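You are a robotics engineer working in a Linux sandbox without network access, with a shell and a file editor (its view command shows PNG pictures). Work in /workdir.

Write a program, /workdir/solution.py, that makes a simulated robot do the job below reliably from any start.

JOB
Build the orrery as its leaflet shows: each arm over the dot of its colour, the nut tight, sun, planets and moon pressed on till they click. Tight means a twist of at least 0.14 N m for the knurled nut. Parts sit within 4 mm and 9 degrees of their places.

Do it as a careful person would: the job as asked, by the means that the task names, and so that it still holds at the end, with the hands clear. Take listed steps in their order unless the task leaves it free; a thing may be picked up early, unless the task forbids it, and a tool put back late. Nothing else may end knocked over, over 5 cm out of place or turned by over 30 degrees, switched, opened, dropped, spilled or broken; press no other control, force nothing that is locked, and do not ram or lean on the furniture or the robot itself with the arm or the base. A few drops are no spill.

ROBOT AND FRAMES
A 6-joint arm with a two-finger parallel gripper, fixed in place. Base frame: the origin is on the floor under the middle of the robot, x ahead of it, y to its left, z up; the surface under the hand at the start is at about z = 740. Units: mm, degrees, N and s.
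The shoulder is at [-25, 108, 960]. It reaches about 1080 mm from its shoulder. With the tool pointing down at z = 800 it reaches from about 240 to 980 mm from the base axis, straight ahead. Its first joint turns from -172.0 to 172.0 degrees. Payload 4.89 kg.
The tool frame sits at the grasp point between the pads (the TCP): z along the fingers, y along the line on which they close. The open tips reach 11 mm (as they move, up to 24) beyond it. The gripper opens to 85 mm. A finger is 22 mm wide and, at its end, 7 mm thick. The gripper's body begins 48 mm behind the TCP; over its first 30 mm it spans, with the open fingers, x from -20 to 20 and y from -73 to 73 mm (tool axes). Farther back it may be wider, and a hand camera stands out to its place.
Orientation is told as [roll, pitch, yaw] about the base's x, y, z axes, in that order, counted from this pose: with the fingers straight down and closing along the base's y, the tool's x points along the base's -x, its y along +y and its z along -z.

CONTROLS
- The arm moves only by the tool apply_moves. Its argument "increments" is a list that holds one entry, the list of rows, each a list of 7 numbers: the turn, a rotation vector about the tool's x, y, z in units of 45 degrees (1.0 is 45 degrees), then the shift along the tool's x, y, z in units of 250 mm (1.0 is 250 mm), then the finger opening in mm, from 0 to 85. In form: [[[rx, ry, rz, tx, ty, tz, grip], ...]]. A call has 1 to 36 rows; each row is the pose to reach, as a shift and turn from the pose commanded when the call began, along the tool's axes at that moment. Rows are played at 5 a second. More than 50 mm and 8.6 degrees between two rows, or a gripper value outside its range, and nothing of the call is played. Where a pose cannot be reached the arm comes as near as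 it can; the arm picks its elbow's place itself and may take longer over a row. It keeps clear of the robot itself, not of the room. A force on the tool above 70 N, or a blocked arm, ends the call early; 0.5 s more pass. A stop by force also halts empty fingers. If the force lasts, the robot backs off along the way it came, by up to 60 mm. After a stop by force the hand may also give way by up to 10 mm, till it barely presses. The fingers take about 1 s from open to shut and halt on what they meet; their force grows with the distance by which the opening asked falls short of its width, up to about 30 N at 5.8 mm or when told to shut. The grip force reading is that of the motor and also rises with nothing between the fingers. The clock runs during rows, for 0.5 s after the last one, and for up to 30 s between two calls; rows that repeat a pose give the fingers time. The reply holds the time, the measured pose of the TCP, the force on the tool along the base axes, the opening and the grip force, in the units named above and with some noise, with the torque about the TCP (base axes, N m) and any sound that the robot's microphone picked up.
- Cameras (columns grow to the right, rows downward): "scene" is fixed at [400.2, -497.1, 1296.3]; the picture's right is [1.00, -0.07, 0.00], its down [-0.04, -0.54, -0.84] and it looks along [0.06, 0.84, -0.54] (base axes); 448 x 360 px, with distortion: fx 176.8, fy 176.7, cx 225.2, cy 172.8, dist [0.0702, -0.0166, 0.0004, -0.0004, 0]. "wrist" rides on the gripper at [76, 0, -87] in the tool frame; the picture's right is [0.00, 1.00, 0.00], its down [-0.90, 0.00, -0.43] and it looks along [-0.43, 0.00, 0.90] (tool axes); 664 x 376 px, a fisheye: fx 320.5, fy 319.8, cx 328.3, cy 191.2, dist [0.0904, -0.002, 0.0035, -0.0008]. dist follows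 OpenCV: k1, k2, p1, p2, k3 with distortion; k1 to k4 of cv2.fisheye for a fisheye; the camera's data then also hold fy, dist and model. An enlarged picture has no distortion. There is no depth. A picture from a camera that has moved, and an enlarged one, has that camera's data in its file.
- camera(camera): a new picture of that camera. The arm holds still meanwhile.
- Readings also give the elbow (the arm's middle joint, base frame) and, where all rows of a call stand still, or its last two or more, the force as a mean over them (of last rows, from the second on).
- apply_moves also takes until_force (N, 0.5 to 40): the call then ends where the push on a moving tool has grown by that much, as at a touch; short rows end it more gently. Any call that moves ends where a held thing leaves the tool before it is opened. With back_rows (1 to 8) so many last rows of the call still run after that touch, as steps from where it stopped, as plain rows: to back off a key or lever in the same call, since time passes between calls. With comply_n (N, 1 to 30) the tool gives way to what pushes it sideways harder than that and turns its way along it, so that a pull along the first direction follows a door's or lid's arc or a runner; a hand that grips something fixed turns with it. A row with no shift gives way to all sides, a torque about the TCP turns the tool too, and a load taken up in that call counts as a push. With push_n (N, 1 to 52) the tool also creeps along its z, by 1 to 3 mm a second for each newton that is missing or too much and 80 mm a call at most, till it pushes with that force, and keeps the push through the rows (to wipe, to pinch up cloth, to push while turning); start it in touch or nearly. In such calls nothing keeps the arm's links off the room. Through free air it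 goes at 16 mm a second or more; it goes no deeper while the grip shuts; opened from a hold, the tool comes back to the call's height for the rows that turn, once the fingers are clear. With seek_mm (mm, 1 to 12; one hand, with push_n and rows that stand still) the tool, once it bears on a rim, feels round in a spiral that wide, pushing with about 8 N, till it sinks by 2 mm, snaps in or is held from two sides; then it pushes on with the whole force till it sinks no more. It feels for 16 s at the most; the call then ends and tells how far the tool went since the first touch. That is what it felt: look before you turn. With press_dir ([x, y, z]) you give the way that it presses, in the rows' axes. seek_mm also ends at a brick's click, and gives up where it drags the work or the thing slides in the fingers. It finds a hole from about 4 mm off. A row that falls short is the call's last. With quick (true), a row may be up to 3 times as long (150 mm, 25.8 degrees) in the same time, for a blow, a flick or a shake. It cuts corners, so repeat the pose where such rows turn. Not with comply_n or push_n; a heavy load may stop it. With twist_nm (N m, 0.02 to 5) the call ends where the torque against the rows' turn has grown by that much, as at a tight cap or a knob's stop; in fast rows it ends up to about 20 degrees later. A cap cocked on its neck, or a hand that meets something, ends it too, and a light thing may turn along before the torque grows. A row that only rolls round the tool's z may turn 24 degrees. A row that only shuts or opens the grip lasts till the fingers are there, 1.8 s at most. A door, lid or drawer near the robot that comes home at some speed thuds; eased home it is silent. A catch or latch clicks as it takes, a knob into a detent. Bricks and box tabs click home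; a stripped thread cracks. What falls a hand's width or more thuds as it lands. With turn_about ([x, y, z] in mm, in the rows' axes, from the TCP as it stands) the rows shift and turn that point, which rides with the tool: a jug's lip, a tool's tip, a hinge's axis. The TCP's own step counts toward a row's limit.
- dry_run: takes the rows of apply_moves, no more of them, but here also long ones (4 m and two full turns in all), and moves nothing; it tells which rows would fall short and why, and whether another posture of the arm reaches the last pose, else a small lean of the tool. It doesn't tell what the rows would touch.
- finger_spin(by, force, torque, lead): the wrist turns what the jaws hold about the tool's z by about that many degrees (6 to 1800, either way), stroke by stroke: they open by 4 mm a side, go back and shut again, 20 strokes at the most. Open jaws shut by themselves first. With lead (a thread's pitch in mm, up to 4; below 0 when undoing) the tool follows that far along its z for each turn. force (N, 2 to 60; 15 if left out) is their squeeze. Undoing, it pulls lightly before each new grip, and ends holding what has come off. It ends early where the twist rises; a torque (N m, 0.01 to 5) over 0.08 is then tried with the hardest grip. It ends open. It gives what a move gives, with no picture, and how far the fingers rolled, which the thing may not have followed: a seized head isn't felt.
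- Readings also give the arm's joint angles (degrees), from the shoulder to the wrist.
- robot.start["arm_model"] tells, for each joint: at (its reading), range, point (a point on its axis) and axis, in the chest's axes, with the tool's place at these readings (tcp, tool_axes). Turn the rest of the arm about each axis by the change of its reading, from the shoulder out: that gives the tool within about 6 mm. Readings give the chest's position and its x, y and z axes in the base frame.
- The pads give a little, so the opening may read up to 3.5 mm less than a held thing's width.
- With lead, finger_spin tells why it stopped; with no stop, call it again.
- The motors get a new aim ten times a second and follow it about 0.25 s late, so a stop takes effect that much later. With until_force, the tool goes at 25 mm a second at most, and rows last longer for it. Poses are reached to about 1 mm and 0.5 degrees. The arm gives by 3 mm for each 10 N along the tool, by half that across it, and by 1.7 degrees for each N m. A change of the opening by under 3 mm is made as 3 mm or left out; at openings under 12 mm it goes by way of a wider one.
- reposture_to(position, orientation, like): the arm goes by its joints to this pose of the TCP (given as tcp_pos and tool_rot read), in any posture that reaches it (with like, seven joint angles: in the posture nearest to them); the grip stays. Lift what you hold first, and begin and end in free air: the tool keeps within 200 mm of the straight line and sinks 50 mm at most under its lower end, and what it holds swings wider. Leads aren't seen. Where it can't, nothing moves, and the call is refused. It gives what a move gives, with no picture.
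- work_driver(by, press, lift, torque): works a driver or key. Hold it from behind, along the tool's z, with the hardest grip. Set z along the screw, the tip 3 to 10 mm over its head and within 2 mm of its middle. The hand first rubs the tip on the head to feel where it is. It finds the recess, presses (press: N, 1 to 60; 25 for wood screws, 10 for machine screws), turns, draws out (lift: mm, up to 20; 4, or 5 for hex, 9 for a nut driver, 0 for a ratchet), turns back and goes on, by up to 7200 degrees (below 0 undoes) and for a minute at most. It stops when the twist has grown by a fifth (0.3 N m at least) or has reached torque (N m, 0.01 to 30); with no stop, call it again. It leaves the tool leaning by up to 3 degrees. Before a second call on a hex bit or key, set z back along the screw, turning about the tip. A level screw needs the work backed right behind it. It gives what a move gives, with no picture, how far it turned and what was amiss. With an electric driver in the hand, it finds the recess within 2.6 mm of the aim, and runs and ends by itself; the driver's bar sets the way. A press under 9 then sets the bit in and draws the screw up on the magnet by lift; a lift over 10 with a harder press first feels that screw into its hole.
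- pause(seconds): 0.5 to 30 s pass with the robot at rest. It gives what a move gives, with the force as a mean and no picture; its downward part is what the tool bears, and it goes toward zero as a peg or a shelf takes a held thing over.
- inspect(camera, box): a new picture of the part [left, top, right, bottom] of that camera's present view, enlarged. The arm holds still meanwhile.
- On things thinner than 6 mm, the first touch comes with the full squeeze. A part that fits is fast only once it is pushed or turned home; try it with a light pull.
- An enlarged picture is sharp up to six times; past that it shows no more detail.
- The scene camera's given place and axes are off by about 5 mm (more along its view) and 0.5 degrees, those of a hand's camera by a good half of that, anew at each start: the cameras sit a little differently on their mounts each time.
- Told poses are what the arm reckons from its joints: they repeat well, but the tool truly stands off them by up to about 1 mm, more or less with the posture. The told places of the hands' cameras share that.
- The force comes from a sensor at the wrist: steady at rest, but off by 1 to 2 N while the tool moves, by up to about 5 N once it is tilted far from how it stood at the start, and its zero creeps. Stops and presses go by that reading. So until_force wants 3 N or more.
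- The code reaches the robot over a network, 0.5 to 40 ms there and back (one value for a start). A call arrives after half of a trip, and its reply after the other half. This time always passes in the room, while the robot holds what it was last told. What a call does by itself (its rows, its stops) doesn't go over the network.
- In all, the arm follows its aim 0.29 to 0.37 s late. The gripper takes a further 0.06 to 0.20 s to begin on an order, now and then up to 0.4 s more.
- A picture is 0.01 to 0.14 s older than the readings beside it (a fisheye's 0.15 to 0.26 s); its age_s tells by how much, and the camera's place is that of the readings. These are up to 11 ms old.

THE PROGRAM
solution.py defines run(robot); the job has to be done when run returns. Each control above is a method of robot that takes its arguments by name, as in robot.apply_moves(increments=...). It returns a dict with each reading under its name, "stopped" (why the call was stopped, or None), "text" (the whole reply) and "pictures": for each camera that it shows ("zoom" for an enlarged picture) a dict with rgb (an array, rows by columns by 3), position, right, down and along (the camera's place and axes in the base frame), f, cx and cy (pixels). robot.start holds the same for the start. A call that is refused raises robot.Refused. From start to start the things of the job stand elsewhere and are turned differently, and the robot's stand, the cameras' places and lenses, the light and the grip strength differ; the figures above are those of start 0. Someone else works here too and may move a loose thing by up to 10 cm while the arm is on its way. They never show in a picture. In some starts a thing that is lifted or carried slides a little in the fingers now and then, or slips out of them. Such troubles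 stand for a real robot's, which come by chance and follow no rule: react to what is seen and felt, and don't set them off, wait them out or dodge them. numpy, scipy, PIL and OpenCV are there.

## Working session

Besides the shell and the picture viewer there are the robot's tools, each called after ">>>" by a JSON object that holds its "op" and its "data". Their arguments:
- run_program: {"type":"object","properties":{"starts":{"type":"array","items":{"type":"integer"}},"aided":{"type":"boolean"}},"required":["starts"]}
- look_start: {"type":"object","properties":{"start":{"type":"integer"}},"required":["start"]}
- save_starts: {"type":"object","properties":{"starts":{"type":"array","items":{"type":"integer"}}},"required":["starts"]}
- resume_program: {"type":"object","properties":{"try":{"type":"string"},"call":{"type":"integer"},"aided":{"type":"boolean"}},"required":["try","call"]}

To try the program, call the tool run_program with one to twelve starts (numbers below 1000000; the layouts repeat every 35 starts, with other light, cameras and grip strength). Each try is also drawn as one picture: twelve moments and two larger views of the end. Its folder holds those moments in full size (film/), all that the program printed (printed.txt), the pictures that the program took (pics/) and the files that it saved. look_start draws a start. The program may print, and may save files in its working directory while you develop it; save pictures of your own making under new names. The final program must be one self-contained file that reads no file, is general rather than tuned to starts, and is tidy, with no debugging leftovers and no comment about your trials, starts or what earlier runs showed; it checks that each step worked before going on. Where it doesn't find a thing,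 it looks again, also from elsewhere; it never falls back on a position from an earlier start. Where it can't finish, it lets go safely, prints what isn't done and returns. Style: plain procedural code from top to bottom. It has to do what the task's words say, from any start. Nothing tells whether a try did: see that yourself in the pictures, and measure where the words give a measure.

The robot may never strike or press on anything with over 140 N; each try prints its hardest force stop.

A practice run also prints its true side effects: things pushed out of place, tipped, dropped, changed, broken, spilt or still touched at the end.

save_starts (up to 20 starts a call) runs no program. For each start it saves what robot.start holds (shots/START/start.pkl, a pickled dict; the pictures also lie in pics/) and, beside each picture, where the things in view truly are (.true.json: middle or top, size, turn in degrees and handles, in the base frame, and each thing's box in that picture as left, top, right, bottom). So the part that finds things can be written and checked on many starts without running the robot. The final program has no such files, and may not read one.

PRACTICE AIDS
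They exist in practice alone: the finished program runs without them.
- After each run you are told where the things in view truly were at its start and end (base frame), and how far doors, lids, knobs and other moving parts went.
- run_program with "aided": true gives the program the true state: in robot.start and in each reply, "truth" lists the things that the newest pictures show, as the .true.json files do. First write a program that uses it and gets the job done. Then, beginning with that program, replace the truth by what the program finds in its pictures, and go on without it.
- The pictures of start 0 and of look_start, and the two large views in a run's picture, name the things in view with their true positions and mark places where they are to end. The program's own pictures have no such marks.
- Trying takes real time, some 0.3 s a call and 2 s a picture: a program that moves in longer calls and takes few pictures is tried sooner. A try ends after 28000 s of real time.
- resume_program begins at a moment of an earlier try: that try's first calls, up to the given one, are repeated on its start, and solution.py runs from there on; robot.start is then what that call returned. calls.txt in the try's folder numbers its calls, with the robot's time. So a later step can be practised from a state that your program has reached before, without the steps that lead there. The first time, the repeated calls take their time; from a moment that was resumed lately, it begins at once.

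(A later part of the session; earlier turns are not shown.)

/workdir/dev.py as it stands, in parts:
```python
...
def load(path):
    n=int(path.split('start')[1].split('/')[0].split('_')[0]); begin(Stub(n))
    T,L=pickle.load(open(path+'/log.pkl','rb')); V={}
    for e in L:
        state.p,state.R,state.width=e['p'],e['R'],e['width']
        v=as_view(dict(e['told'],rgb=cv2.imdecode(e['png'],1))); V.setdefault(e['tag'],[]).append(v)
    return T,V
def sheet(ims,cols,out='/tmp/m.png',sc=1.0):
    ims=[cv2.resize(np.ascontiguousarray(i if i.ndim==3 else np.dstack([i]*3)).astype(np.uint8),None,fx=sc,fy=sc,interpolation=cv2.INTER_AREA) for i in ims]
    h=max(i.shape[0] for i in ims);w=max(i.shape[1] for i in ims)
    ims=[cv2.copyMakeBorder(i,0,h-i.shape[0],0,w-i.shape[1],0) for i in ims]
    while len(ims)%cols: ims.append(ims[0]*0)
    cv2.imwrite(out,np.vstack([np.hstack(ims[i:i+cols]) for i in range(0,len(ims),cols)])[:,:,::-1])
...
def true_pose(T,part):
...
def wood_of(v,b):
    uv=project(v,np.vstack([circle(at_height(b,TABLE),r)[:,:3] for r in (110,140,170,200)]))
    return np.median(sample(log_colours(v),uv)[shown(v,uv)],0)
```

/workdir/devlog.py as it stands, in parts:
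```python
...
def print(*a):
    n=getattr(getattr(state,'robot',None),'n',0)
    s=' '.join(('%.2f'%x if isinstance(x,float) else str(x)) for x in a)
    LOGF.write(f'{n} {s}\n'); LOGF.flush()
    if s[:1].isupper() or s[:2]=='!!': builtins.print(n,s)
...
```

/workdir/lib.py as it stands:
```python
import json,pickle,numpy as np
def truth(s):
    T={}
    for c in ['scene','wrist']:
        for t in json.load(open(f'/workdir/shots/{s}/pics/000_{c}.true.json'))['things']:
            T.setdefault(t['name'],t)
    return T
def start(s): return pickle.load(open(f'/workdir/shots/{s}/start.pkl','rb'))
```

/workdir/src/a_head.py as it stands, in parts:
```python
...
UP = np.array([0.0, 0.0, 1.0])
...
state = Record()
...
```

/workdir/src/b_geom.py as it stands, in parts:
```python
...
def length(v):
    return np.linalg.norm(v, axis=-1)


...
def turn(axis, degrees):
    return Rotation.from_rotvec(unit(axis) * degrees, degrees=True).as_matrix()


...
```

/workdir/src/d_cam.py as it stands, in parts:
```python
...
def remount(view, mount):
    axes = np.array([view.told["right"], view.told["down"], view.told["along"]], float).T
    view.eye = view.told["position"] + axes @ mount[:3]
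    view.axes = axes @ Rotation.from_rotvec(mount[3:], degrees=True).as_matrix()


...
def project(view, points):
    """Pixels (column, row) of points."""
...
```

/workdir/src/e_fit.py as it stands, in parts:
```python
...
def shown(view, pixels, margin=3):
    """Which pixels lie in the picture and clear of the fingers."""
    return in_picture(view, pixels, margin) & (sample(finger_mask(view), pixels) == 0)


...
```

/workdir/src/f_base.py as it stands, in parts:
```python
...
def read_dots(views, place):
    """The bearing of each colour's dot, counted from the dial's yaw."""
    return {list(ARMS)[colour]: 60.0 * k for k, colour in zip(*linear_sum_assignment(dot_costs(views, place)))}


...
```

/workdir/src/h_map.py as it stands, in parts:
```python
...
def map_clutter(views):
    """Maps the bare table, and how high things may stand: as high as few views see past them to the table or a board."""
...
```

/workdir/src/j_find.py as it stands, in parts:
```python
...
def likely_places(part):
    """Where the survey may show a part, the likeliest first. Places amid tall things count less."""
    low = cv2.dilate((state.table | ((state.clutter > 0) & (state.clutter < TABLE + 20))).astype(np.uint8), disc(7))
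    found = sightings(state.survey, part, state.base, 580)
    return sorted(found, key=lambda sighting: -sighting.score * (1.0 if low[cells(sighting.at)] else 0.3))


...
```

```bash
cd /workdir && cat src/k_grip.py src/l_mount.py
```

```text
# ---------------------------------------------------------------- taking and setting down
# A grasp has the tool's pose, the width held, the opening beforehand, and a cost.

def ring_grasp(part, at, yaw, lean):
    """An arm is taken by the hub with one finger over its bar, the gear and the nut by the rim."""
    R, slope = tool_frame(yaw, lean), np.radians(abs(lean))
    offset = 7.0 if part.kind == "gear" and lean else 0.0
    tips = 5.2 + 2.5 * np.tan(slope) if part.kind == "arm" else 2.0 + (11 - offset) * np.sin(slope)
    p = at_height(at, rest_level(at[2]) + tips) + R[:, 0] * np.sign(lean) * offset - R[:, 2] * tip_reach(part.width)
    return Record(p=p, R=R, width=part.width, cost=abs(lean) / 40)


def ball_grasp(part, at, axes, yaw, lean, inset=11.0):
    """The pads on the ball, at most inset from their lower long edge, with the fingers just clear of the ground."""
    R, cos, sin = tool_frame(yaw, lean), np.cos(np.radians(lean)), abs(np.sin(np.radians(lean)))
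    room = at[2] - rest_level(cloud(part, at, axes)[:, 2].min()) - 1.3
    inset = min(inset, room / (cos + sin)) if lean else inset
    deep = min((room - inset * sin) / cos, 0.8 * part.radius, 8.0)
    p = at + R[:, 2] * (deep - tip_reach(part.width)) + R[:, 0] * np.copysign(11 - inset, lean)
    return Record(p=p, R=R, width=part.width, cost=abs(lean) / 40 + max(0.0, 4 - min(deep, inset)))


def rest_level(z):
    """The height of what a thing rests on, given its lowest point as measured."""
    return TABLE if z < TABLE + 2.5 else z


def all_grasps(part, at, axes):
    """The grasps with the fingers more or less upright."""
    if part.kind == "arm":
        return [ring_grasp(part, at, bearing(axes[:, 0]) + side, lean) for side in (90, -90) for lean in (0, 12, -12, 24, -24)]
    if part.kind != "sphere":
        return [ring_grasp(part, at, yaw, lean) for yaw in range(0, 360, 15) for lean in (0, 18, -18, -32)]
    if angle_between(axes[:, 2], UP) < 20:
        return [ball_grasp(part, at, axes, yaw, lean) for yaw in range(0, 360, 15) for lean in (0, 18, -18, -32)]
    grasps = []
    for off in (0, -15, 15, -30, 30):
        for side in (0, 180):
            for lean, inset in ((0, 11), (0, 5), (0, 17), (15, 11), (-15, 11), (30, 11), (-30, 11), (45, 11), (-42, 11)):
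                grasps.append(ball_grasp(part, at, axes, bearing(axes[:, 2]) + side + off, lean, inset))
                grasps[-1].cost += abs(off) / 15 * (3 if part.brim else 1) + 0.5 * (inset != 11)
    return grasps


def leaning_grasps(part, at, axes):
    """Grasps of a lying sphere from which the hand can turn it upright without meeting the table."""
    grasps = []
    for final in (38, 30, 45):
        grasps.append(ball_grasp(part, at, axes, bearing(axes[:, 2]), angle_between(axes[:, 2], UP) - final))
        grasps[-1].cost += abs(final - 38) / 20 - abs(angle_between(axes[:, 2], UP) - final) / 40
    return grasps


def best_grasp(part, grasps, maps, more_cost=None):
    """The grasp that is freest of other things, or None if none is within reach."""
    rated = []
    for grasp in grasps:
        if within_reach(grasp.p, grasp.R):
            grasp.cost += 5 * sum(length(p - grasp.p) < 15 and angle_between(R[:, 0], grasp.R[:, 0]) < 25 for p, R in part.failed)
            costs = {spare: crowding(maps, grasp.p, grasp.R, hand_shape(round(grasp.width), round(grasp.width + spare))) + fee
                     for spare, fee in ((11, 0.0), (6, 1.2))}
            spare = min(costs, key=costs.get)
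            grasp.opening, grasp.cost = max(grasp.width + spare, 15), grasp.cost + costs[spare]
            rated.append(grasp)
    best = None
    for grasp in sorted(rated, key=lambda one: one.cost):
        if best is None or grasp.cost < best.cost:
            grasp.cost += more_cost(grasp) if more_cost else 0.0
            best = grasp if best is None or grasp.cost < best.cost else best
    return best if best and best.cost < np.inf else None


def take(part, grasp):
    print('take', part.name, 'cost %.1f lean %.0f' % (grasp.cost, angle_between(grasp.R[:, 2], -UP)), grasp.opening, grasp.p) #dbg
    part.failed.append((grasp.p, grasp.R))
    state.grip = grasp.opening
    approach(grasp.p, grasp.R)
    set_grip(0)
    if not -4.5 < state.width - grasp.width < 3.0:
        print('width', state.width) #dbg
        set_grip(grasp.opening)
        raise Trouble(f"the fingers did not close on the {part.name}")
    part.failed.pop()
    state.held, state.hold = part, (state.R.T @ (part.at - state.p), state.R.T @ part.axes)
    move(state.p + UP * 20, step=7)


def let_go():
    part = state.held
    part.at, part.axes = held_pose()
    state.held = None
    set_grip(state.width + 12)


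def on_table(part, spot, axes):
    """Where a part with these axes is when it rests on a spot of the table."""
    return at_height(spot, TABLE - cloud(part, np.zeros(3), axes)[:, 2].min())


def resting_axes(part, upright):
    """The held part's axes, turned the least way to how it is to rest on the table."""
    axes = held_pose()[1]
    if upright or part.kind != "sphere":
        return swing(axes[:, 2], UP) @ axes
    return swing(axes[:, 2], turn(UP, bearing(axes[:, 2]) - bearing(part.axes[:, 2])) @ part.axes[:, 2]) @ axes


def plan_setting_down(part, upright, next_cost):
    """A free spot and a turn in which to set the held part down, so that it is easy to take next."""
    maps, axes, best = obstacles(part), resting_axes(part, upright), Record(cost=np.inf)
    body = np.vstack([hand_shape(round(state.width), round(state.width + 12)), cloud(part, *state.hold)[::3]])
    roll = posture(*state.aim).joints[5]
    for i, spot in enumerate(free_spots(part, 42 if part.kind == "sphere" else 55)):
        for yaw in range(0, 360, 20):
            turned = turn(UP, yaw) @ axes
            at = on_table(part, spot, turned)
            p, R = pose_for(state.hold, at, turned)
            if within_reach(p, R):
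                cost = 0.06 * i + abs(posture(p, R).joints[5] - roll) / 500 + crowding(maps, p + UP * 2, R, body)
                if cost < best.cost:
                    cost += next_cost(at, turned)
                    best = Record(cost=cost, at=at, axes=turned) if cost < best.cost else best
        if best.cost < 0.06 * i + 0.8:
            break
    if best.cost == np.inf:
        raise Trouble(f"there is no room to set the {part.name} down")
    print('set down', part.name, 'cost %.1f' % best.cost, best.at) #dbg
    return best


def set_down(upright, next_cost):
    """Sets the held part on a free spot of the table and lets go of it."""
    part = state.held
    plan = plan_setting_down(part, upright, next_cost)
    approach(*pose_for(state.hold, plan.at + UP * 22, plan.axes))
    see_held()
    axes = held_pose()[1]
    p, R = pose_for(state.hold, plan.at, swing(axes[:, 2], plan.axes[:, 2]) @ axes)
    if not reachable(p, R) or crowding(obstacles(part)[:1], p + UP * 2, R, hand_shape(round(state.width))) > 0:
        p, R = pose_for(state.hold, on_table(part, plan.at, axes), axes)
    move(p + UP * 14, R)
    if move(p - UP * 4, R, step=2, until_force=3):
        state.table[cells(plan.at)] = False
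        raise Trouble("the table was not felt under the part")
    print('touch', state.p - p) #dbg
    if state.p[2] > p[2] + 6:
        raise Trouble("something stands where the part was to be set down")
    let_go()


# ---------------------------------------------------------------- getting a part ready

def before(part):
    """The names of the parts that are mounted before this one."""
    names = list(state.parts)
    return names[:names.index(part.name)]


def plan_mounting(part, hold, maps):
    """The axes in which a part, held so, is best mounted, with the cost of that."""
    at, axes = mounted_pose(part)
    at = at + UP * GEAR_DROP * (part.kind == "gear")
    body, best = hand_shape(round(part.width), round(part.width + 10)), Record(cost=np.inf)
    for yaw in range(0, 360, {"arm": 360, "gear": 60}.get(part.kind, 20)):
        p, R = pose_for(hold, at, turn(UP, yaw) @ axes)
        roll = posture(p, R).joints[5]
        if reachable(p, R, 15) and reachable(at_height(p, TABLE + 215), R, 6) and (part.kind == "arm" or abs(roll) < 120):
            cost = crowding(maps[:1], p, R, body) + 0.15 * crowding(maps[1:], p, R, body) + abs(roll) / 1000
            best = Record(cost=cost, axes=turn(UP, yaw) @ axes) if cost < best.cost else best
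    return best


def mounting_grasp(part, at, axes, maps):
    """The best grasp in which a part can be both taken and mounted."""
    grasps = [grasp for grasp in all_grasps(part, at, axes) if part.kind != "nut" or grasp.R[2, 2] < -0.999]
    return best_grasp(part, grasps, maps, lambda grasp: plan_mounting(part, (grasp.R.T @ (at - grasp.p), grasp.R.T @ axes), maps).cost)


def is_lying(part, axes):
    return part.kind == "sphere" and angle_between(axes[:, 2], UP) > 20


def next_grasp(part, at, axes, maps):
    """The grasp that brings a part on: to stand it up if it lies, else to mount it."""
    if is_lying(part, axes):
        return best_grasp(part, leaning_grasps(part, at, axes), maps[0])
    return mounting_grasp(part, at, axes, maps[1])


def cost_of(grasp):
    return grasp.cost if grasp else 1000.0


def make_ready(part, dearest=np.inf):
    """Stands a part up and moves it into the clear as needed. Gives the grasp in which to mount it."""
    for moves in range(5):
        locate(part)
        maps = obstacles(part), obstacles(part, before(part))
        grasp, lying = next_grasp(part, part.at, part.axes, maps), is_lying(part, part.axes)
        easy = best_grasp(part, all_grasps(part, part.at, part.axes), maps[0]) if cost_of(grasp) > 4.5 else None
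        print('ready?', part.name, 'lying' * bool(lying), '%.1f %.1f' % (cost_of(grasp), cost_of(easy))) #dbg
        if min(cost_of(grasp), cost_of(easy)) > dearest:
            raise Trouble("it is hemmed in, so others go first")
        if cost_of(easy) + 2.5 < cost_of(grasp) and moves < 3:
            take(part, easy)
            set_down(not lying, lambda at, axes: 0.0 if part.kind == "sphere" and not lying else cost_of(next_grasp(part, at, axes, maps)))
        elif grasp is None:
            break
        elif lying:
            take(part, grasp)
            set_down(True, lambda at, axes: 0.0)
        else:
            return grasp
    raise Trouble(f"there is no way to take the {part.name} for mounting")


def make_room(part):
    """Moves a ring away now if the parts mounted before it will leave no room to take it."""
    if part.at is None or cost_of(mounting_grasp(part, part.at, part.axes, obstacles(part, before(part)))) > 4.5:
        make_ready(part)


# ---------------------------------------------------------------- mounting

GEAR_DROP = 40.0


def mounted_axes(part):
    """The axes in which the held part is to go on the orrery."""
    plan = plan_mounting(part, state.hold, obstacles(part))
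    print('mount plan', part.name, plan.cost) #dbg
    if plan.cost > 30:
        raise Trouble(f"there is no room to mount the {part.name} as it is held")
    return plan.axes


def line_up_ring(part):
    """Brings the held ring over the column. Gives the tool's pose for any height of the ring's underside."""
    axes = mounted_axes(part)
    R = pose_for(state.hold, part.at, axes)[1]
    lean = np.degrees(np.arcsin(R[2, 0]))
    dial = at_height(state.base, DIAL)
    approach(*viewing_pose(dial, 315, bearing(R[:, 1]) - 90, lean, 18))
    yaw = state.base[2]
    check_base(close_view(dial, 72))
    axes = turn(UP, state.base[2] - yaw) @ axes
    approach(*pose_for(state.hold, at_height(state.base, THREAD_TOP + 14), axes))
    see_held()
    return lambda z: pose_for(state.hold, at_height(state.base, z), axes)


def mount_ring(part):
    """Slides the gear or an arm down the hexagonal column."""
    take(part, make_ready(part))
    pose_at = line_up_ring(part)
    move(*pose_at(THREAD_TOP + 8))
    if not move(*pose_at(HEX_TOP + 3), step=5, until_force=6):
        raise Trouble(f"the {part.name} did not go over the thread")
    goal = part.seat + GEAR_DROP * (part.kind == "gear")
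    for wiggle in (0, 3, -3, 6, -6):
        if wiggle:
            at, axes = held_pose()
            move(*pose_for(state.hold, at_height(state.base, HEX_TOP + 2), turn(UP, wiggle) @ pose_at(0)[1] @ state.hold[1]), step=3)
        stand(5, push_n=6, comply_n=2, press_dir=-UP)
        print('enter', held_pose()[0][2] - HEX_TOP, state.force) #dbg
        if held_pose()[0][2] < HEX_TOP - 4:
            break
    else:
        raise Trouble(f"the {part.name} did not go on the column")
    if part.kind == "gear":
        move(at_height(state.p, state.p[2] + goal - held_pose()[0][2]), step=4, comply_n=2)
    for push in (8, 8, 15) * (part.kind == "arm"):
        stand(int(np.clip((held_pose()[0][2] - goal) / 3 + 6, 6, 34)), push_n=push, comply_n=2, press_dir=-UP)
        print('push', held_pose()[0][2] - goal, state.force) #dbg
        if held_pose()[0][2] < goal + 1.5:
            break
    if held_pose()[0][2] > goal + 4:
        raise Trouble(f"the {part.name} stuck on the column")
    let_go()
    part.mounted, (part.at, part.axes) = True, mounted_pose(part)


def mount_nut(part):
    """Sets the nut on the thread and turns it till it is tight."""
    take(part, make_ready(part))
    pose_at = line_up_ring(part)
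    move(*pose_at(THREAD_TOP + 4))
    stand(12, push_n=5, comply_n=2)
    print('nut', held_pose()[0][2], state.force) #dbg
    if held_pose()[0][2] > THREAD_TOP - 4:
        stand(10, push_n=8, seek_mm=3)
        print('nut seek', held_pose()[0][2], state.reply['text'][-200:]) #dbg
    if held_pose()[0][2] > THREAD_TOP - 4:
        raise Trouble("the nut did not go on the thread")
    state.held, R, p = None, state.R, state.p
    for _ in range(8):
        take_readings(state.robot.finger_spin(by=720, force=20, torque=0.22, lead=1.0))
        state.grip = state.width
        print('spin', held_pose()[0][2], state.reply['stopped']) #dbg
        if state.reply["stopped"]:
            break
        move(at_height(p, state.p[2]), R)
    part.at = at_height(state.base, held_pose()[0][2])
    if "torque" not in (state.reply["stopped"] or "") or part.at[2] > part.seat + 3.5:
        raise Trouble("the nut did not come tight on the arms")
    part.mounted = True


def pin_outline(part, top, eye):
    if part.name == "sun":
        return placed(top_outline(state.parts["nut"]), top - UP * (THREAD_TOP - state.parts["nut"].seat), np.eye(3))
    collar = circle(top - UP * PIN_LENGTH, 6.0)
    return np.vstack([collar, rod_sides(top - UP * 1.5, top - UP * 6, 2.0, eye, 6), circle(top, 1.35, count=12)])


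def find_pin(part, R):
    """Measures the top of a sphere's pin from either side of the tool's mounting orientation."""
    top, views = pin_place(part), []
    yaw, lean = bearing(R[:, 1]) - 90, np.degrees(np.arcsin(R[2, 0]))
    for side in (45, -45):
        poses = [viewing_pose(top, 190, yaw + side, min(lean, 0) - more, 6) for more in (0, 10, 20)]
        approach(*next((pose for pose in poses if reachable(*pose, 10)), poses[-1]))
        views.append(close_view(top - UP * 6, 28))
    top = top + best_shift(views[0], pin_outline(part, top, views[0].eye), 8)[0]
    top, quality = fit_outline(views, lambda x, view: pin_outline(part, x, view.eye), top, (2.0, 1.2, 0.6, 0.3))
    note('pin', views, lambda v: pin_outline(part, top, v.eye), quality, top - pin_place(part)) #dbg
    if quality < 0.5:
        dial = at_height(state.base, DIAL)
        approach(*viewing_pose(dial, 340, pan_of(dial), 0, 15))
        check_base(close_view(dial, 72))
        raise Trouble(f"the pin for the {part.name} is not where it should be")
    return top


def press_home(part, top):
    """Presses on the ball with the shut fingertips till it clicks."""
    crown = top + UP * (part.stem + part.radius)
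    R = state.R if state.R[2, 2] < -0.99 else swing(state.R[:, 2], -UP) @ state.R
    p = crown - R[:, 2] * tip_reach(0)
    move(at_height(state.p, p[2] + 12))
    move(p + UP * 12, R)
    set_grip(0)
    move(p - UP * 10, R, step=3, until_force=4)
    for push in (12, 20, 28, 36, 44, 52):
        stand(6, push_n=push, press_dir=-UP)
        print('press', push, state.p - p, state.force, state.heard) #dbg
        if "snap" in state.heard:
            break
    move(p + UP * 15, R, step=8)


def mount_sphere(part):
    """Puts a sphere on its pin and presses it on till it clicks."""
    take(part, make_ready(part))
    R = pose_for(state.hold, part.at, mounted_axes(part))[1]
    top = find_pin(part, R)
    approach(*pose_for(state.hold, top + UP * (part.stem + 15), R @ state.hold[1]))
    see_held()
    axes = swing(held_pose()[1][:, 2], UP) @ held_pose()[1]
    move(*pose_for(state.hold, top + UP * (part.stem + 3), axes))
    state.heard = ""
    stand(8, push_n=6, comply_n=2, press_dir=-UP)
    print('on pin', held_pose()[0] - UP * part.stem - top, state.force, state.heard) #dbg
    if held_pose()[0][2] - part.stem > top[2] - 2.5:
        stand(10, push_n=8, seek_mm=2, press_dir=-UP)
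        print('seek', held_pose()[0] - UP * part.stem - top, state.reply['text'][-200:]) #dbg
    if held_pose()[0][2] - part.stem > top[2] - 2.5:
        raise Trouble(f"the {part.name} did not go on its pin")
    let_go()
    if "snap" not in state.heard:
        press_home(part, top)
    if "snap" not in state.heard:
        raise Trouble(f"the {part.name} did not click")
    part.mounted, (part.at, part.axes) = True, mounted_pose(part)
```

```bash
cd /workdir && cat src/y_begin.py main.py devlog.py build.py
```

```text
# ---------------------------------------------------------------- the job

def begin(robot):
    state.robot, state.mount, state.held, state.heard = robot, np.zeros(6), None, ""
    take_readings(robot.start)
    state.grip = min(85.0, state.width)
    state.arm, state.lens = read_arm_model(robot.start), read_camera(robot.start)
    state.parts = make_parts()


def free_hand():
    """After a mishap: sets down what is held, and opens the fingers."""
    for _ in range(2):
        try:
            if state.held:
                set_down(not is_lying(state.held, held_pose()[1]), lambda at, axes: 0.0)
        except Trouble as trouble:
            print(f"Setting down: {trouble}.")
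    if state.held:
        let_go()
    if state.grip < 20:
        move(state.p + UP * 15)
        set_grip(25)


def attempt(step, part, tries):
    """Does a step with a part, again if it goes wrong. Tells whether it is done."""
    for _ in range(tries):
        try:
            step(part)
            return True
        except (Trouble, state.robot.Refused) as trouble:
            print(f"{part.name.capitalize()}: {trouble}.")
            free_hand()
    return False


def build():
    find_base()
    survey()
    spheres = [part for part in state.parts.values() if part.kind == "sphere"]
    rings = [part for part in state.parts.values() if part.kind != "sphere"]
    awkward = [part for part in reversed(spheres) if not attempt(lambda one: make_ready(one, 10), part, 1)]
    for part in awkward:
        attempt(make_ready, part, 3)
    for part in rings[1:]:
        attempt(make_room, part, 3)
    for part in rings:
        if not attempt(mount_nut if part.kind == "nut" else mount_ring, part, 5):
            return
    for part in spheres:
        attempt(mount_sphere, part, 5)


def run(robot):
    robot = Spy(robot) #dbg
    begin(robot)
    try:
        build()
    except (Trouble, robot.Refused) as trouble:
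        print(f"Stopped: {trouble}.")
    rise_to_survey()
    missing = [name for name, part in state.parts.items() if not part.mounted]
    print("Not mounted: " + ", ".join(missing) + "." if missing else "The orrery is built.")
import time, builtins
np.set_printoptions(precision=1,suppress=True,linewidth=200)
LOGF=open('log.txt','w')
def print(*a):
    n=getattr(getattr(state,'robot',None),'n',0)
    s=' '.join(('%.2f'%x if isinstance(x,float) else str(x)) for x in a)
    LOGF.write(f'{n} {s}\n'); LOGF.flush()
    if s[:1].isupper() or s[:2]=='!!': builtins.print(n,s)
class Spy:
    def __init__(s,r): s.r=r; s.n=0; s.start=r.start; s.Refused=r.Refused
    def __getattr__(s,k):
        f=getattr(s.r,k)
        def g(**a):
            x=f(**a); s.n+=1
            if isinstance(x,dict):
                if x.get('stopped') and 'as much as was asked' not in x['stopped'] and 'torque asked' not in x['stopped']: print('!!' if 'seek_mm' not in a else 'stop',x['stopped'][:150],x['tcp_pos'],x['grip_width'])
                if x.get('heard'): print('heard' if x['heard']=='snap' else '!! heard',x['heard'])
                if 'out of reach' in x.get('text',''): print('!! out of reach',x['tcp_pos'])
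            return x
        return g
def note(tag,views,outline,*a):
    print('see',tag,*a)
    ims=[]
    for v in views:
        im=v.rgb.copy()
        if outline:
            o=outline(v)
            for u in project(v,o[o[:,6]>0,:3]):
                if np.all(np.abs(u)<5000): cv2.circle(im,(int(u[0]*16),int(u[1]*16)),28,(0,255,255),-1,cv2.LINE_AA,4)
        ims.append(cv2.resize(im,(500,500),interpolation=cv2.INTER_AREA))
    if ims: cv2.imwrite(f"n{state.robot.n:04d}_{tag.replace(' ','_')}.jpg",np.hstack(ims)[:,:,::-1])
"""build.py [final|main.py]: src/[a-y]_*.py (+ devlog) + main.py -> solution.py"""
import sys,glob
final=sys.argv[1:]==['final']
s=''.join(open(f).read() for f in sorted(glob.glob('src/[a-y]_*.py')))
if not final: s+=open('devlog.py').read()
s+=open(sys.argv[1] if sys.argv[1:] and not final else 'main.py').read()
if final: s=''.join(l for l in s.splitlines(True) if not l.rstrip().endswith('#dbg'))
open('solution.py','w').write(s)
```

```bash
cd /workdir && ls runs/018_start3 | head -30; grep -n -E "on pin|press|seek|see pin|see held|mount plan|heard|did not|!!" runs/018_start3/log.txt | sed -n 1,200p | cut -c1-170 | tail -110
```

```text
calls.txt
film
film.png
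log.txt
n0050_sun.jpg
n0057_held.jpg
n0064_sun.jpg
n0071_held.jpg
n0078_sun.jpg
n0082_purple_planet.jpg
n0082_purple_planet_not_there.jpg
n0091_purple_planet.jpg
n0091_purple_planet_not_there.jpg
n0095_purple_planet.jpg
n0095_purple_planet_not_there.jpg
n0099_purple_planet.jpg
n0099_purple_planet_not_there.jpg
n0104_purple_planet.jpg
n0108_orange_planet.jpg
n0112_red_planet.jpg
n0119_held.jpg
n0126_red_planet.jpg
n0133_held.jpg
n0140_red_planet.jpg
n0145_blue_planet.jpg
n0152_held.jpg
n0157_held.jpg
n0164_moon.jpg
n0172_held.jpg
n0179_moon.jpg
22:57 see held 1.00 [-0.1 -0.3  0.2] [-0.3  0.6  2.1]
28:71 see held 1.00 [ 0.6 -0.1  0.2] [-0.1  0.3  0.2]
53:119 see held 0.86 [ 3.6 -0.  -8.1] [ 0.2 32.5 -0.3]
59:133 see held 1.00 [-0.4 -0.3  1. ] [-0.   0.4  0.1]
67:152 see held 1.00 [0.1 0.  1.1] [ 0.3  0.8 -0.7]
70:157 see held 0.98 [-0.1  0.4  0.4] [ 0.   0.2 -0. ]
76:172 see held 0.60 [-0.3 -0.3  1.2] [ 0.   1.4 -0.5]
82:186 see held 0.89 [ 0.7 -0.1  0.1] [-0.6 -3.4  1.4]
90:205 see held 0.98 [-0.1 -0.3  0.4] [0.  0.2 0.1]
96:219 see held 1.00 [-0.1 -0.2  1.5] [ 0.1  1.  -0.1]
104:237 see held 0.73 [-0.7  0.4 -0.1] [ 0.  -4.8 -0.5]
110:251 see held 0.89 [ 0.5 -0.5  0.7] [-0.3  0.6  0.8]
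118:267 !! stopped in row 6: the held thing left the tool; the commanded pose is now the measured one [629.8, -68.0, 875.3] 0.00
124:280 see held 0.98 [ 0.8 -0.1  0.3] [-0.2  0.3  0.2]
134:302 see held 1.00 [ 0.1 -0.1 -0. ] [-0.   0.1 -0.1]
141:317 mount plan gear 0.07
143:321 see held 0.96 [-0.3  0.  -0.2] [ 0.2  0.1 -0.5]
148:334 mount plan purple arm 1.22
150:338 see held 1.00 [ 0.3  0.2 -0.7] [ 0.   0.3 -0.1]
156:351 mount plan orange arm 1.25
158:356 see held 1.00 [ 1.   0.  -0.7] [-0.2  0.8 -0.1]
164:369 mount plan red arm 1.32
166:373 see held 0.98 [-0.3  0.3 -0.2] [-0.2 -0.4  1.6]
173:387 mount plan blue arm 1.23
175:391 see held 1.00 [ 0.6 -0.4  2.4] [1.1 0.1 0.9]
182:405 mount plan green arm 0.66
184:409 see held 0.98 [-0.1  0.3 -0.4] [-0.2  0.3  0.3]
191:423 mount plan black arm 0.26
193:428 see held 0.95 [ 0.6  0.4 -0.3] [ 0.   0.1 -0.4]
199:442 mount plan nut 0.78
201:447 see held 0.98 [ 0.6 -0.5  0. ] [-0.1  0.2  0. ]
209:462 mount plan black planet 0.24
210:466 see pin 0.97 [-4.2  1.5 -0.4]
211:468 see held 0.89 [-0.4  0.1  1. ] [ 0.2 -0.4  0. ]
212:470 on pin [ -0.1  -0.5 -10.2] [ 0.  -0.6  1.9] 
213:476 press 12 [  0.2   0.3 -10.7] [-0.3 -1.4  9.6] 
214:477 heard snap
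215:477 press 20 [  0.6  -1.  -12.4] [-1.8 -4.3 17.6] snap
219:486 mount plan green planet 0.23
220:490 see pin 0.95 [ 0.7  0.4 -1. ]
221:492 see held 1.00 [-0.7 -0.1  0.2] [-1.2 -0.  -0. ]
222:494 on pin [-0.4 -0.1 -9.7] [-0.7  0.6  1.8] 
223:500 press 12 [  0.4   0.8 -11.4] [-1.8  1.4  9.4] 
224:501 heard snap
225:501 press 20 [ -0.6   1.7 -13.2] [-3.6  3.4 17.3] snap
229:510 mount plan moon 0.71
230:515 see pin 0.98 [ 0.5 -0.3 -1. ]
231:517 see held 0.91 [-0.3  0.2  0.5] [ 0.3 -0.3  0. ]
232:519 on pin [ 1.5 -0.1 -8.2] [ 0.8 -0.1  1.7] 
233:525 heard snap
234:525 press 12 [  1.4   0.2 -16.1] [2.2 0.4 7.5] snap
238:535 mount plan blue planet 0.24
239:540 see pin 0.95 [-2.6 -1.4 -3. ]
240:543 see held 0.98 [-0.6 -0.2  0.9] [-0.2  0.1  0. ]
241:545 on pin [ 0.5  0.1 -9.3] [0.9 0.  2.1] 
242:551 press 12 [  1.    0.3 -10.9] [0.1 0.  9.2] 
243:552 heard snap
244:552 press 20 [  2.4   0.4 -12.8] [ 3.5  0.7 16.9] snap
248:561 mount plan red planet 0.24
249:565 see pin 0.98 [1.7 0.5 1.1]
250:567 see held 0.98 [0.4 0.6 0.1] [ 1.5 -0.  -0. ]
251:569 on pin [-0.4  0.  -6.3] [-1.9 -0.7  2. ] 
252:575 press 12 [  0.6  -0.1 -15.3] [-2.5 -1.1  7.4] 
253:576 press 20 [ -0.5  -0.1 -17. ] [-6.7 -2.3 17.7] 
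254:577 press 28 [ -1.2  -0.7 -18.4] [-11.1  -3.1  25.5] 
255:578 press 36 [ -2.1  -1.3 -20.5] [-15.4  -5.   33.3] 
256:579 press 44 [ -3.   -1.4 -22.1] [-19.6  -7.   41.7] 
257:580 press 52 [ -3.6  -1.5 -23.5] [-23.4  -7.3  50. ] 
258:581 Red planet: the red planet did not click.
356:840 mount plan orange planet 0.06
357:844 see pin 0.98 [ 0.3 -0.5 -0.7]
358:846 see held 1.00 [ 0.2 -0.   0.1] [ 0.1 -0.1  0. ]
359:848 on pin [ 0.2 -0.6 -9.5] [ 0.3 -0.7  0.9] 
360:854 press 12 [  1.3  -0.9 -15.7] [ 1.3 -1.4  7.6] 
361:855 heard snap
362:855 press 20 [  2.3  -1.4 -18.3] [ 3.2 -3.3 16.5] snap
366:866 mount plan purple planet 0.06
367:870 see pin 0.95 [ 1.5 -0.2 -0.3]
368:872 see held 1.00 [-0.7  0.3  1.3] [ 1.2 -0.8  0. ]
369:874 on pin [-0.2  1.4 -5.1] [0.2 1.2 2.2] 
370:880 press 12 [  0.8   0.2 -15.9] [-0.2  2.2  7.2] 
371:881 press 20 [  1.4   1.9 -19.4] [ 0.1  3.9 15.9] 
372:882 press 28 [  1.5   2.8 -21.6] [ 1.1  7.7 24.5] 
373:883 press 36 [  1.9   3.8 -24.1] [ 0.9  9.7 32.6] 
374:884 press 44 [  2.3   4.8 -26.1] [ 0.1 11.7 41.3] 
375:885 press 52 [  2.8   5.1 -27.4] [ 0.6 13.8 49. ] 
376:886 Purple planet: the purple planet did not click.
469:1163 mount plan sun 0.07
470:1167 see pin 0.84 [ 0.4 -0.1 -0.3]
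471:1169 see held 1.00 [-0.2 -0.4  0.2] [ 0.1 -0.1  0. ]
472:1171 on pin [-0.2  0.  -8.6] [-0.3 -0.4  2.4] 
473:1177 press 12 [ 0.6  0.2 -9.4] [-1.4 -0.3 10.7] 
474:1178 heard snap
475:1178 press 20 [  0.3  -0.  -10.4] [-3.5 -1.1 18.4] snap
```

```bash
cd /workdir && head -50 runs/018_start3/calls.txt; ls runs/018_start3/film; cat runs/018_start3/printed.txt | head -60
```

```text
1 1.3 s apply_moves
2 3.2 s apply_moves
3 3.2 s camera
4 5.7 s apply_moves
5 5.7 s inspect
6 9.9 s apply_moves
7 9.9 s inspect
8 14.1 s apply_moves
9 14.1 s inspect
10 18.3 s apply_moves
11 18.3 s inspect
12 20.9 s apply_moves
13 20.9 s inspect
14 23.1 s apply_moves
15 26.2 s apply_moves
16 26.2 s camera
17 26.2 s inspect
18 28.3 s apply_moves
19 28.4 s camera
20 28.4 s inspect
21 30.5 s apply_moves
22 30.5 s camera
23 30.5 s inspect
24 32.6 s apply_moves
25 32.7 s camera
26 32.7 s inspect
27 34.8 s apply_moves
28 34.8 s camera
29 34.8 s inspect
30 40.6 s apply_moves
31 40.6 s camera
32 40.6 s inspect
33 42.7 s apply_moves
34 42.7 s camera
35 42.8 s inspect
36 44.9 s apply_moves
37 44.9 s camera
38 44.9 s inspect
39 47.0 s apply_moves
40 47.0 s camera
41 47.1 s inspect
42 49.2 s apply_moves
43 49.2 s camera
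44 49.2 s inspect
45 84.1 s apply_moves
46 87.2 s apply_moves
47 88.8 s apply_moves
48 88.8 s inspect
49 91.9 s apply_moves
50 92.0 s inspect
00_0s.png
01_84s.png
02_152s.png
03_247s.png
04_396s.png
05_615s.png
06_850s.png
07_1156s.png
08_1429s.png
09_1770s.png
10_2178s.png
11_2611s.png
108 Orange planet: it is hemmed in, so others go first.
154 Blue planet: the table was not felt under the part.
267 !! stopped in row 6: the held thing left the tool; the commanded pose is now the measured one [629.8, -68.0, 875.3] 0.00
267 Orange planet: the orange planet is no longer in the fingers.
379 Blue arm: the hand met something on its way down.
397 Green arm: the hand met something on its way down.
415 Black arm: the hand met something on its way down.
581 Red planet: the red planet did not click.
656 Red planet: the red planet is not to be seen.
715 Red planet: the red planet is not to be seen.
774 Red planet: the red planet is not to be seen.
832 Red planet: the red planet is not to be seen.
886 Purple planet: the purple planet did not click.
969 Purple planet: the purple planet is not to be seen.
1025 Purple planet: the purple planet is not to be seen.
1089 Purple planet: the purple planet is not to be seen.
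1153 Purple planet: the purple planet is not to be seen.
1180 Not mounted: red planet, purple planet.
```

```bash
cd /workdir && sed -n 1,60p runs/018_start3/log.txt | cut -c1-150; ls runs/018_start3/pics | head -40; cat runs/018_start3/pics/$(ls runs/018_start3/pics | grep json | sed -n 10p); cat dev.py; cat fake.py
```

```text
13 calibrate [636.5 283.5  14.6] [-2.6 -1.8  1.2 -0.2 -0.  -0.2] 0.10
44 survey gear [ 686.5 -114.5  740. ]
44 survey purple arm [502.5 336.5 740. ]
44 survey orange arm [492.5 491.5 740. ]
44 survey red arm [393.5 534.5 740. ]
44 survey blue arm [396.5 264.5 740. ]
44 survey green arm [748.5 477.5 740. ]
44 survey black arm [791.5 310.5 740. ]
44 survey nut [585.5 513.5 740. ]
44 survey black planet [720.5 359.5 746.3]
44 survey green planet [906.5  69.5 749. ]
44 survey moon [824.5 257.5 745.4]
44 survey blue planet [926.5 121.5 749.5]
44 survey red planet [748.5 -56.5 747.2]
44 survey orange planet [636.5 -86.5 753.5]
44 survey purple planet [512.5 363.5 749.9]
44 survey sun [706.5 223.5 756.2]
50 see sun 0.62 [706.8 223.4 755.9] 106.28
50 ready? sun lying 28.2 9.4
50 take sun cost 9.4 lean 0 42.00 [709.8 218.2 771.1]
54 set down sun cost 0.9 [588.5  91.5 757.3]
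57 see held 1.00 [-0.1 -0.3  0.2] [-0.3  0.6  2.1]
59 touch [ 0.1  0.4 -1.6]
64 see sun 0.98 [588.5  91.8 755.4] 105.49
64 ready? sun lying 0.8 1000.0
64 take sun cost 0.8 lean 60 47.00 [588.3  79.  763.4]
68 set down sun cost 0.3 [588.5  91.5 767.6]
71 see held 1.00 [ 0.6 -0.1  0.2] [-0.1  0.3  0.2]
73 touch [-0.  -0.3 -0.6]
78 see sun 0.99 [588.3  91.  766.7] 0.00
78 ready? sun  0.0 1000.0
82 see purple planet 0.11 [512.5 362.6 746.3] 85.92
82 see purple planet 0.29 [518.4 413.7 748.9] 76.62
82 see purple planet not there [512.5 363.5 749.9]
91 see purple planet 0.18 [511.7 362.5 745.7] 107.49
91 see purple planet 0.24 [518.7 414.5 752.5] 69.88
91 see purple planet not there [509.5 364.5 749.9]
95 see purple planet 0.23 [533.6 461.7 770.8] 109.89
95 see purple planet 0.13 [540.7 483.  771.9] 108.92
95 see purple planet not there [535.5 442.5 749.9]
99 see purple planet 0.21 [512.6 362.7 749.7] 80.11
99 see purple planet 0.26 [518.4 413.4 751.7] 76.67
99 see purple planet not there [512.5 363.5 749.9]
104 see purple planet 0.95 [580.5 154.8 760.3] 0.00
104 ready? purple planet  0.1 1000.0
108 see orange planet 0.84 [637.6 -87.7 753.4] 67.76
108 ready? orange planet lying 47.1 21.8
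108 Orange planet: it is hemmed in, so others go first.
112 see red planet 0.99 [747.5 -56.4 747.2] 82.26
112 ready? red planet lying 21.8 4.4
112 take red planet cost 4.4 lean 0 27.00 [752.2 -60.1 765.7]
116 set down red planet cost 0.5 [600.5  31.5 748.3]
119 see held 0.86 [ 3.6 -0.  -8.1] [ 0.2 32.5 -0.3]
121 touch [0.2 0.1 0.7]
126 see red planet 0.95 [599.2  37.  746.7] 81.99
126 ready? red planet lying 0.6 1000.0
126 take red planet cost 0.6 lean 44 27.00 [606.4  31.3 766.5]
130 set down red planet cost 0.2 [600.5  31.5 757.6]
133 see held 1.00 [-0.4 -0.3  1. ] [-0.   0.4  0.1]
135 touch [-0.4 -0.3 -0.9]
000_scene.json
000_scene.png
000_wrist.json
000_wrist.png
003_wrist.json
003_wrist.png
006_zoom.json
006_zoom.png
008_zoom.json
008_zoom.png
011_zoom.json
011_zoom.png
013_zoom.json
013_zoom.png
016_zoom.json
016_zoom.png
020_wrist.json
020_wrist.png
021_zoom.json
021_zoom.png
023_wrist.json
023_wrist.png
024_zoom.json
024_zoom.png
026_wrist.json
026_wrist.png
027_zoom.json
027_zoom.png
030_wrist.json
030_wrist.png
031_zoom.json
031_zoom.png
033_wrist.json
033_wrist.png
034_zoom.json
034_zoom.png
037_wrist.json
037_wrist.png
038_zoom.json
038_zoom.png
{"position": [202.8, 395.0, 1209.6], "right": [-0.942, 0.3356, -0.0005], "down": [0.3144, 0.883, 0.3485], "along": [0.1174, 0.328, -0.9373], "f": 526.6, "cx": 332.5, "cy": 379.2, "age_s": 0.215}import glob,pickle,numpy as np,cv2,sys,time
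np.set_printoptions(precision=2,suppress=True,linewidth=200)
from lib import *
for f in sorted(glob.glob('/workdir/src/[a-y]_*.py')): exec(compile(open(f).read(),f,'exec'))
def note(*a): pass
class Stub:
    def __init__(s,n): s.start=start(n%35)
def load(path):
    n=int(path.split('start')[1].split('/')[0].split('_')[0]); begin(Stub(n))
    T,L=pickle.load(open(path+'/log.pkl','rb')); V={}
    for e in L:
        state.p,state.R,state.width=e['p'],e['R'],e['width']
        v=as_view(dict(e['told'],rgb=cv2.imdecode(e['png'],1))); V.setdefault(e['tag'],[]).append(v)
    return T,V
def sheet(ims,cols,out='/tmp/m.png',sc=1.0):
    ims=[cv2.resize(np.ascontiguousarray(i if i.ndim==3 else np.dstack([i]*3)).astype(np.uint8),None,fx=sc,fy=sc,interpolation=cv2.INTER_AREA) for i in ims]
    h=max(i.shape[0] for i in ims);w=max(i.shape[1] for i in ims)
    ims=[cv2.copyMakeBorder(i,0,h-i.shape[0],0,w-i.shape[1],0) for i in ims]
    while len(ims)%cols: ims.append(ims[0]*0)
    cv2.imwrite(out,np.vstack([np.hstack(ims[i:i+cols]) for i in range(0,len(ims),cols)])[:,:,::-1])
def dots(im,uv,col=(0,255,255),r=1):
    for u in np.reshape(uv,(-1,2)):
        if np.all(np.abs(u)<5000): cv2.circle(im,(int(round(u[0]*16)),int(round(u[1]*16))),int(r*16),col,-1,cv2.LINE_AA,4)
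    return im
TN={'gear':'gear wheel','nut':'knurled nut','sun':'yellow sun','moon':'white moon'}
def true_pose(T,part):
    t=T.get(TN.get(part.name,part.name))
    if t is None: return None
    c=np.array(t['centre'],float)
    if part.kind=='sphere':
        a=heading(t['yaw']+90)*np.sin(np.radians(t['tilt']))-UP*np.cos(np.radians(t['tilt']))
        return c-a*4.7,swing(UP,-a) if t['tilt']>0 else np.eye(3)
    if part.kind=='arm': c=c-heading(t['yaw'])*(t['size'][0]/2-13)
    return at_height(c,t['foot_top_z'][0]),turn(UP,t['yaw'])
def wood_of(v,b):
    uv=project(v,np.vstack([circle(at_height(b,TABLE),r)[:,:3] for r in (110,140,170,200)]))
    return np.median(sample(log_colours(v),uv)[shown(v,uv)],0)
"""planner check with oracle perception on the saved surveys: python fake.py N.."""
import sys,os,pickle,time,numpy as np,cv2
from scipy.spatial.transform import Rotation as Rot
import dev; from lib import *
MOUNT=pickle.load(open('mount.pkl','rb')); BASE=pickle.load(open('base.pkl','rb')); SRC=open('solution.py').read()
class Fake:
    class Refused(Exception): pass
    def __init__(s,n,M):
        s.start=start(n); s.M=M; s.p=np.array(s.start['tcp_pos']); s.R=Rot.from_euler('xyz',s.start['tool_rot'],degrees=True).as_matrix()@np.diag([-1.,1,-1]); s.g=85; s.t=0; s.pics=0; s.target=None
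    def rep(s,stop=None,**k): return dict(tcp_pos=s.p,tool_rot=Rot.from_matrix(s.R@np.diag([-1.,1,-1])).as_euler('xyz',degrees=True),grip_width=s.g,ft_force=[0,0,0],stopped=stop,text='',**k)
    def apply_moves(s,increments,**k):
        M=s.M; S=M['state']; p0,R0=s.p,s.R; assert len(increments[0])<=36
        for r in increments[0]:
            r=np.array(r); p=p0+R0@r[3:6]*250; R=R0@Rot.from_rotvec(r[:3]*45,degrees=True).as_matrix()
            assert np.linalg.norm(p-s.p)<50 and np.degrees(Rot.from_matrix(s.R.T@R).magnitude())<8.6,(p,s.p)
            if not M['reachable'](p,R,0): print('unreachable',p.round(),M['posture'](p,R).joints.round())
            s.p,s.R=p,R; s.t+=.2; s.g=r[6] if r[6] or s.target is None else s.target.width
            if S.held and k.get('until_force')==3 and (M['cloud'](S.held,*S.hold)@R.T+p)[:,2].min()<740: return s.rep('as much as was asked')
        if 'push_n' in k and S.held:
            s.p=s.p+[0,0,max(-80,M['mounted_pose'](S.held)[0][2]-(s.p+s.R@S.hold[0])[2])]; return s.rep(heard='snap')
        return s.rep()
    def finger_spin(s,**k): s.g=41; return s.rep('the twist at the wrist rose to the torque asked for')
for n in map(int,sys.argv[1:]):
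    os.chdir('/workdir'); T,V=dev.load(f'runs/011_start{n}'); os.chdir('/tmp')
    M={}; exec(compile(SRC,'/workdir/solution.py','exec'),M); f=Fake(n,M); S=M['state']; b=BASE[n]
    for v in sum(V.values(),[]): dev.remount(v,MOUNT[n])
    def find_base(): S.base=b[[0,1,3]]; S.wood=dev.wood_of(V['wide'][2],b); S.dots=M['read_dots'](V['base'],S.base)
    def survey():
        M['rise_to_survey'](); M['map_clutter'](V['wide']+V['survey']); M['move'](*M['survey_pose'](M['pan_of'](b[:3])))
        for p in S.parts.values(): p.at,p.axes=dev.true_pose(T,p); M['forget_clutter'](M['cloud'](p,p.at,p.axes))
    def cv(*a): f.pics+=1
    def locate(p): M['look_at'](p.at+[0,0,6],50,p); f.target=p
    def find_pin(p,R): return M['pin_place'](p)
    M.update(find_base=find_base,survey=survey,close_view=cv,locate=locate,see_held=cv,check_base=lambda v:None,find_pin=find_pin)
    t0=time.time(); M['run'](f); print(n,'ok sim',round(f.t),'pics',f.pics,'real',round(time.time()-t0)); os.system(f'cp /tmp/log.txt /tmp/log{n}.txt')
```

```bash
cd /workdir && cat > t_rank.py <<'EOF'
from dev import *
MOUNT=pickle.load(open('mount.pkl','rb')); BASE=pickle.load(open('base.pkl','rb'))
ims=[]
for n in map(int,sys.argv[1:]):
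    T,V=load(f'runs/011_start{n}'); b=BASE[n]
    for v in sum(V.values(),[]): remount(v,MOUNT[n])
    state.base=b[[0,1,3]]; state.wood=wood_of(V['wide'][2],b); state.dots=read_dots(V['base'],state.base)
    t0=time.time(); map_clutter(V['wide']+V['survey']); state.survey=V['survey']; t1=time.time()
    out=[]
    for part in state.parts.values():
        L=likely_places(part); tp=true_pose(T,part)
        d=[length(s.at[:2]-tp[0][:2]) for s in L]
        k=int(np.argmin(d)) if d else -1
        out.append(f"{part.name[:8]}:{k if d and d[k]<10 else 'X'}({L[k].score:.2f}/{max([s.score for i,s in enumerate(L) if i!=k]+[0]):.2f})")
        part.at,part.axes=L[0].at,turn(UP,L[0].yaw)
        if part.name=='purple planet':
            for v in V['survey']:
                u=project(v,tp[0])
                if shown(v,u,40): ims.append(cv2.resize(v.rgb[int(u[1])-40:int(u[1])+40,int(u[0])-40:int(u[0])+40],None,fx=2,fy=2))
    print(n,'%.0fs %.0fs'%(t1-t0,time.time()-t1),' '.join(out))
sheet(ims[:28],7)
EOF
python t_rank.py 2 3 7 13 24
```

```text
Traceback (most recent call last):
  File "/workdir/t_rank.py", line 19, in <module>
    if shown(v,u,40): ims.append(cv2.resize(v.rgb[int(u[1])-40:int(u[1])+40,int(u[0])-40:int(u[0])+40],None,fx=2,fy=2))
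       ~~~~~^^^^^^^^
  File "/workdir/src/e_fit.py", line 143, in shown
    return in_picture(view, pixels, margin) & (sample(finger_mask(view), pixels) == 0)
                                               ~~~~~~^^^^^^^^^^^^^^^^^^^^^^^^^^^
  File "/workdir/src/d_cam.py", line 53, in sample
    return values.reshape(-1, *image.shape[2:])[:len(flat)].reshape(*np.shape(pixels)[:-1], *image.shape[2:])
           ~~~~~~~~~~~~~~~~~~~~~~~~~~~~~~~~~~~~~~~~~~~~~~~~~~~~~~~~^^^^^^^^^^^^^^^^^^^^^^^^^^^^^^^^^^^^^^^^^^
TypeError: reshape() takes exactly 1 argument (0 given)
```

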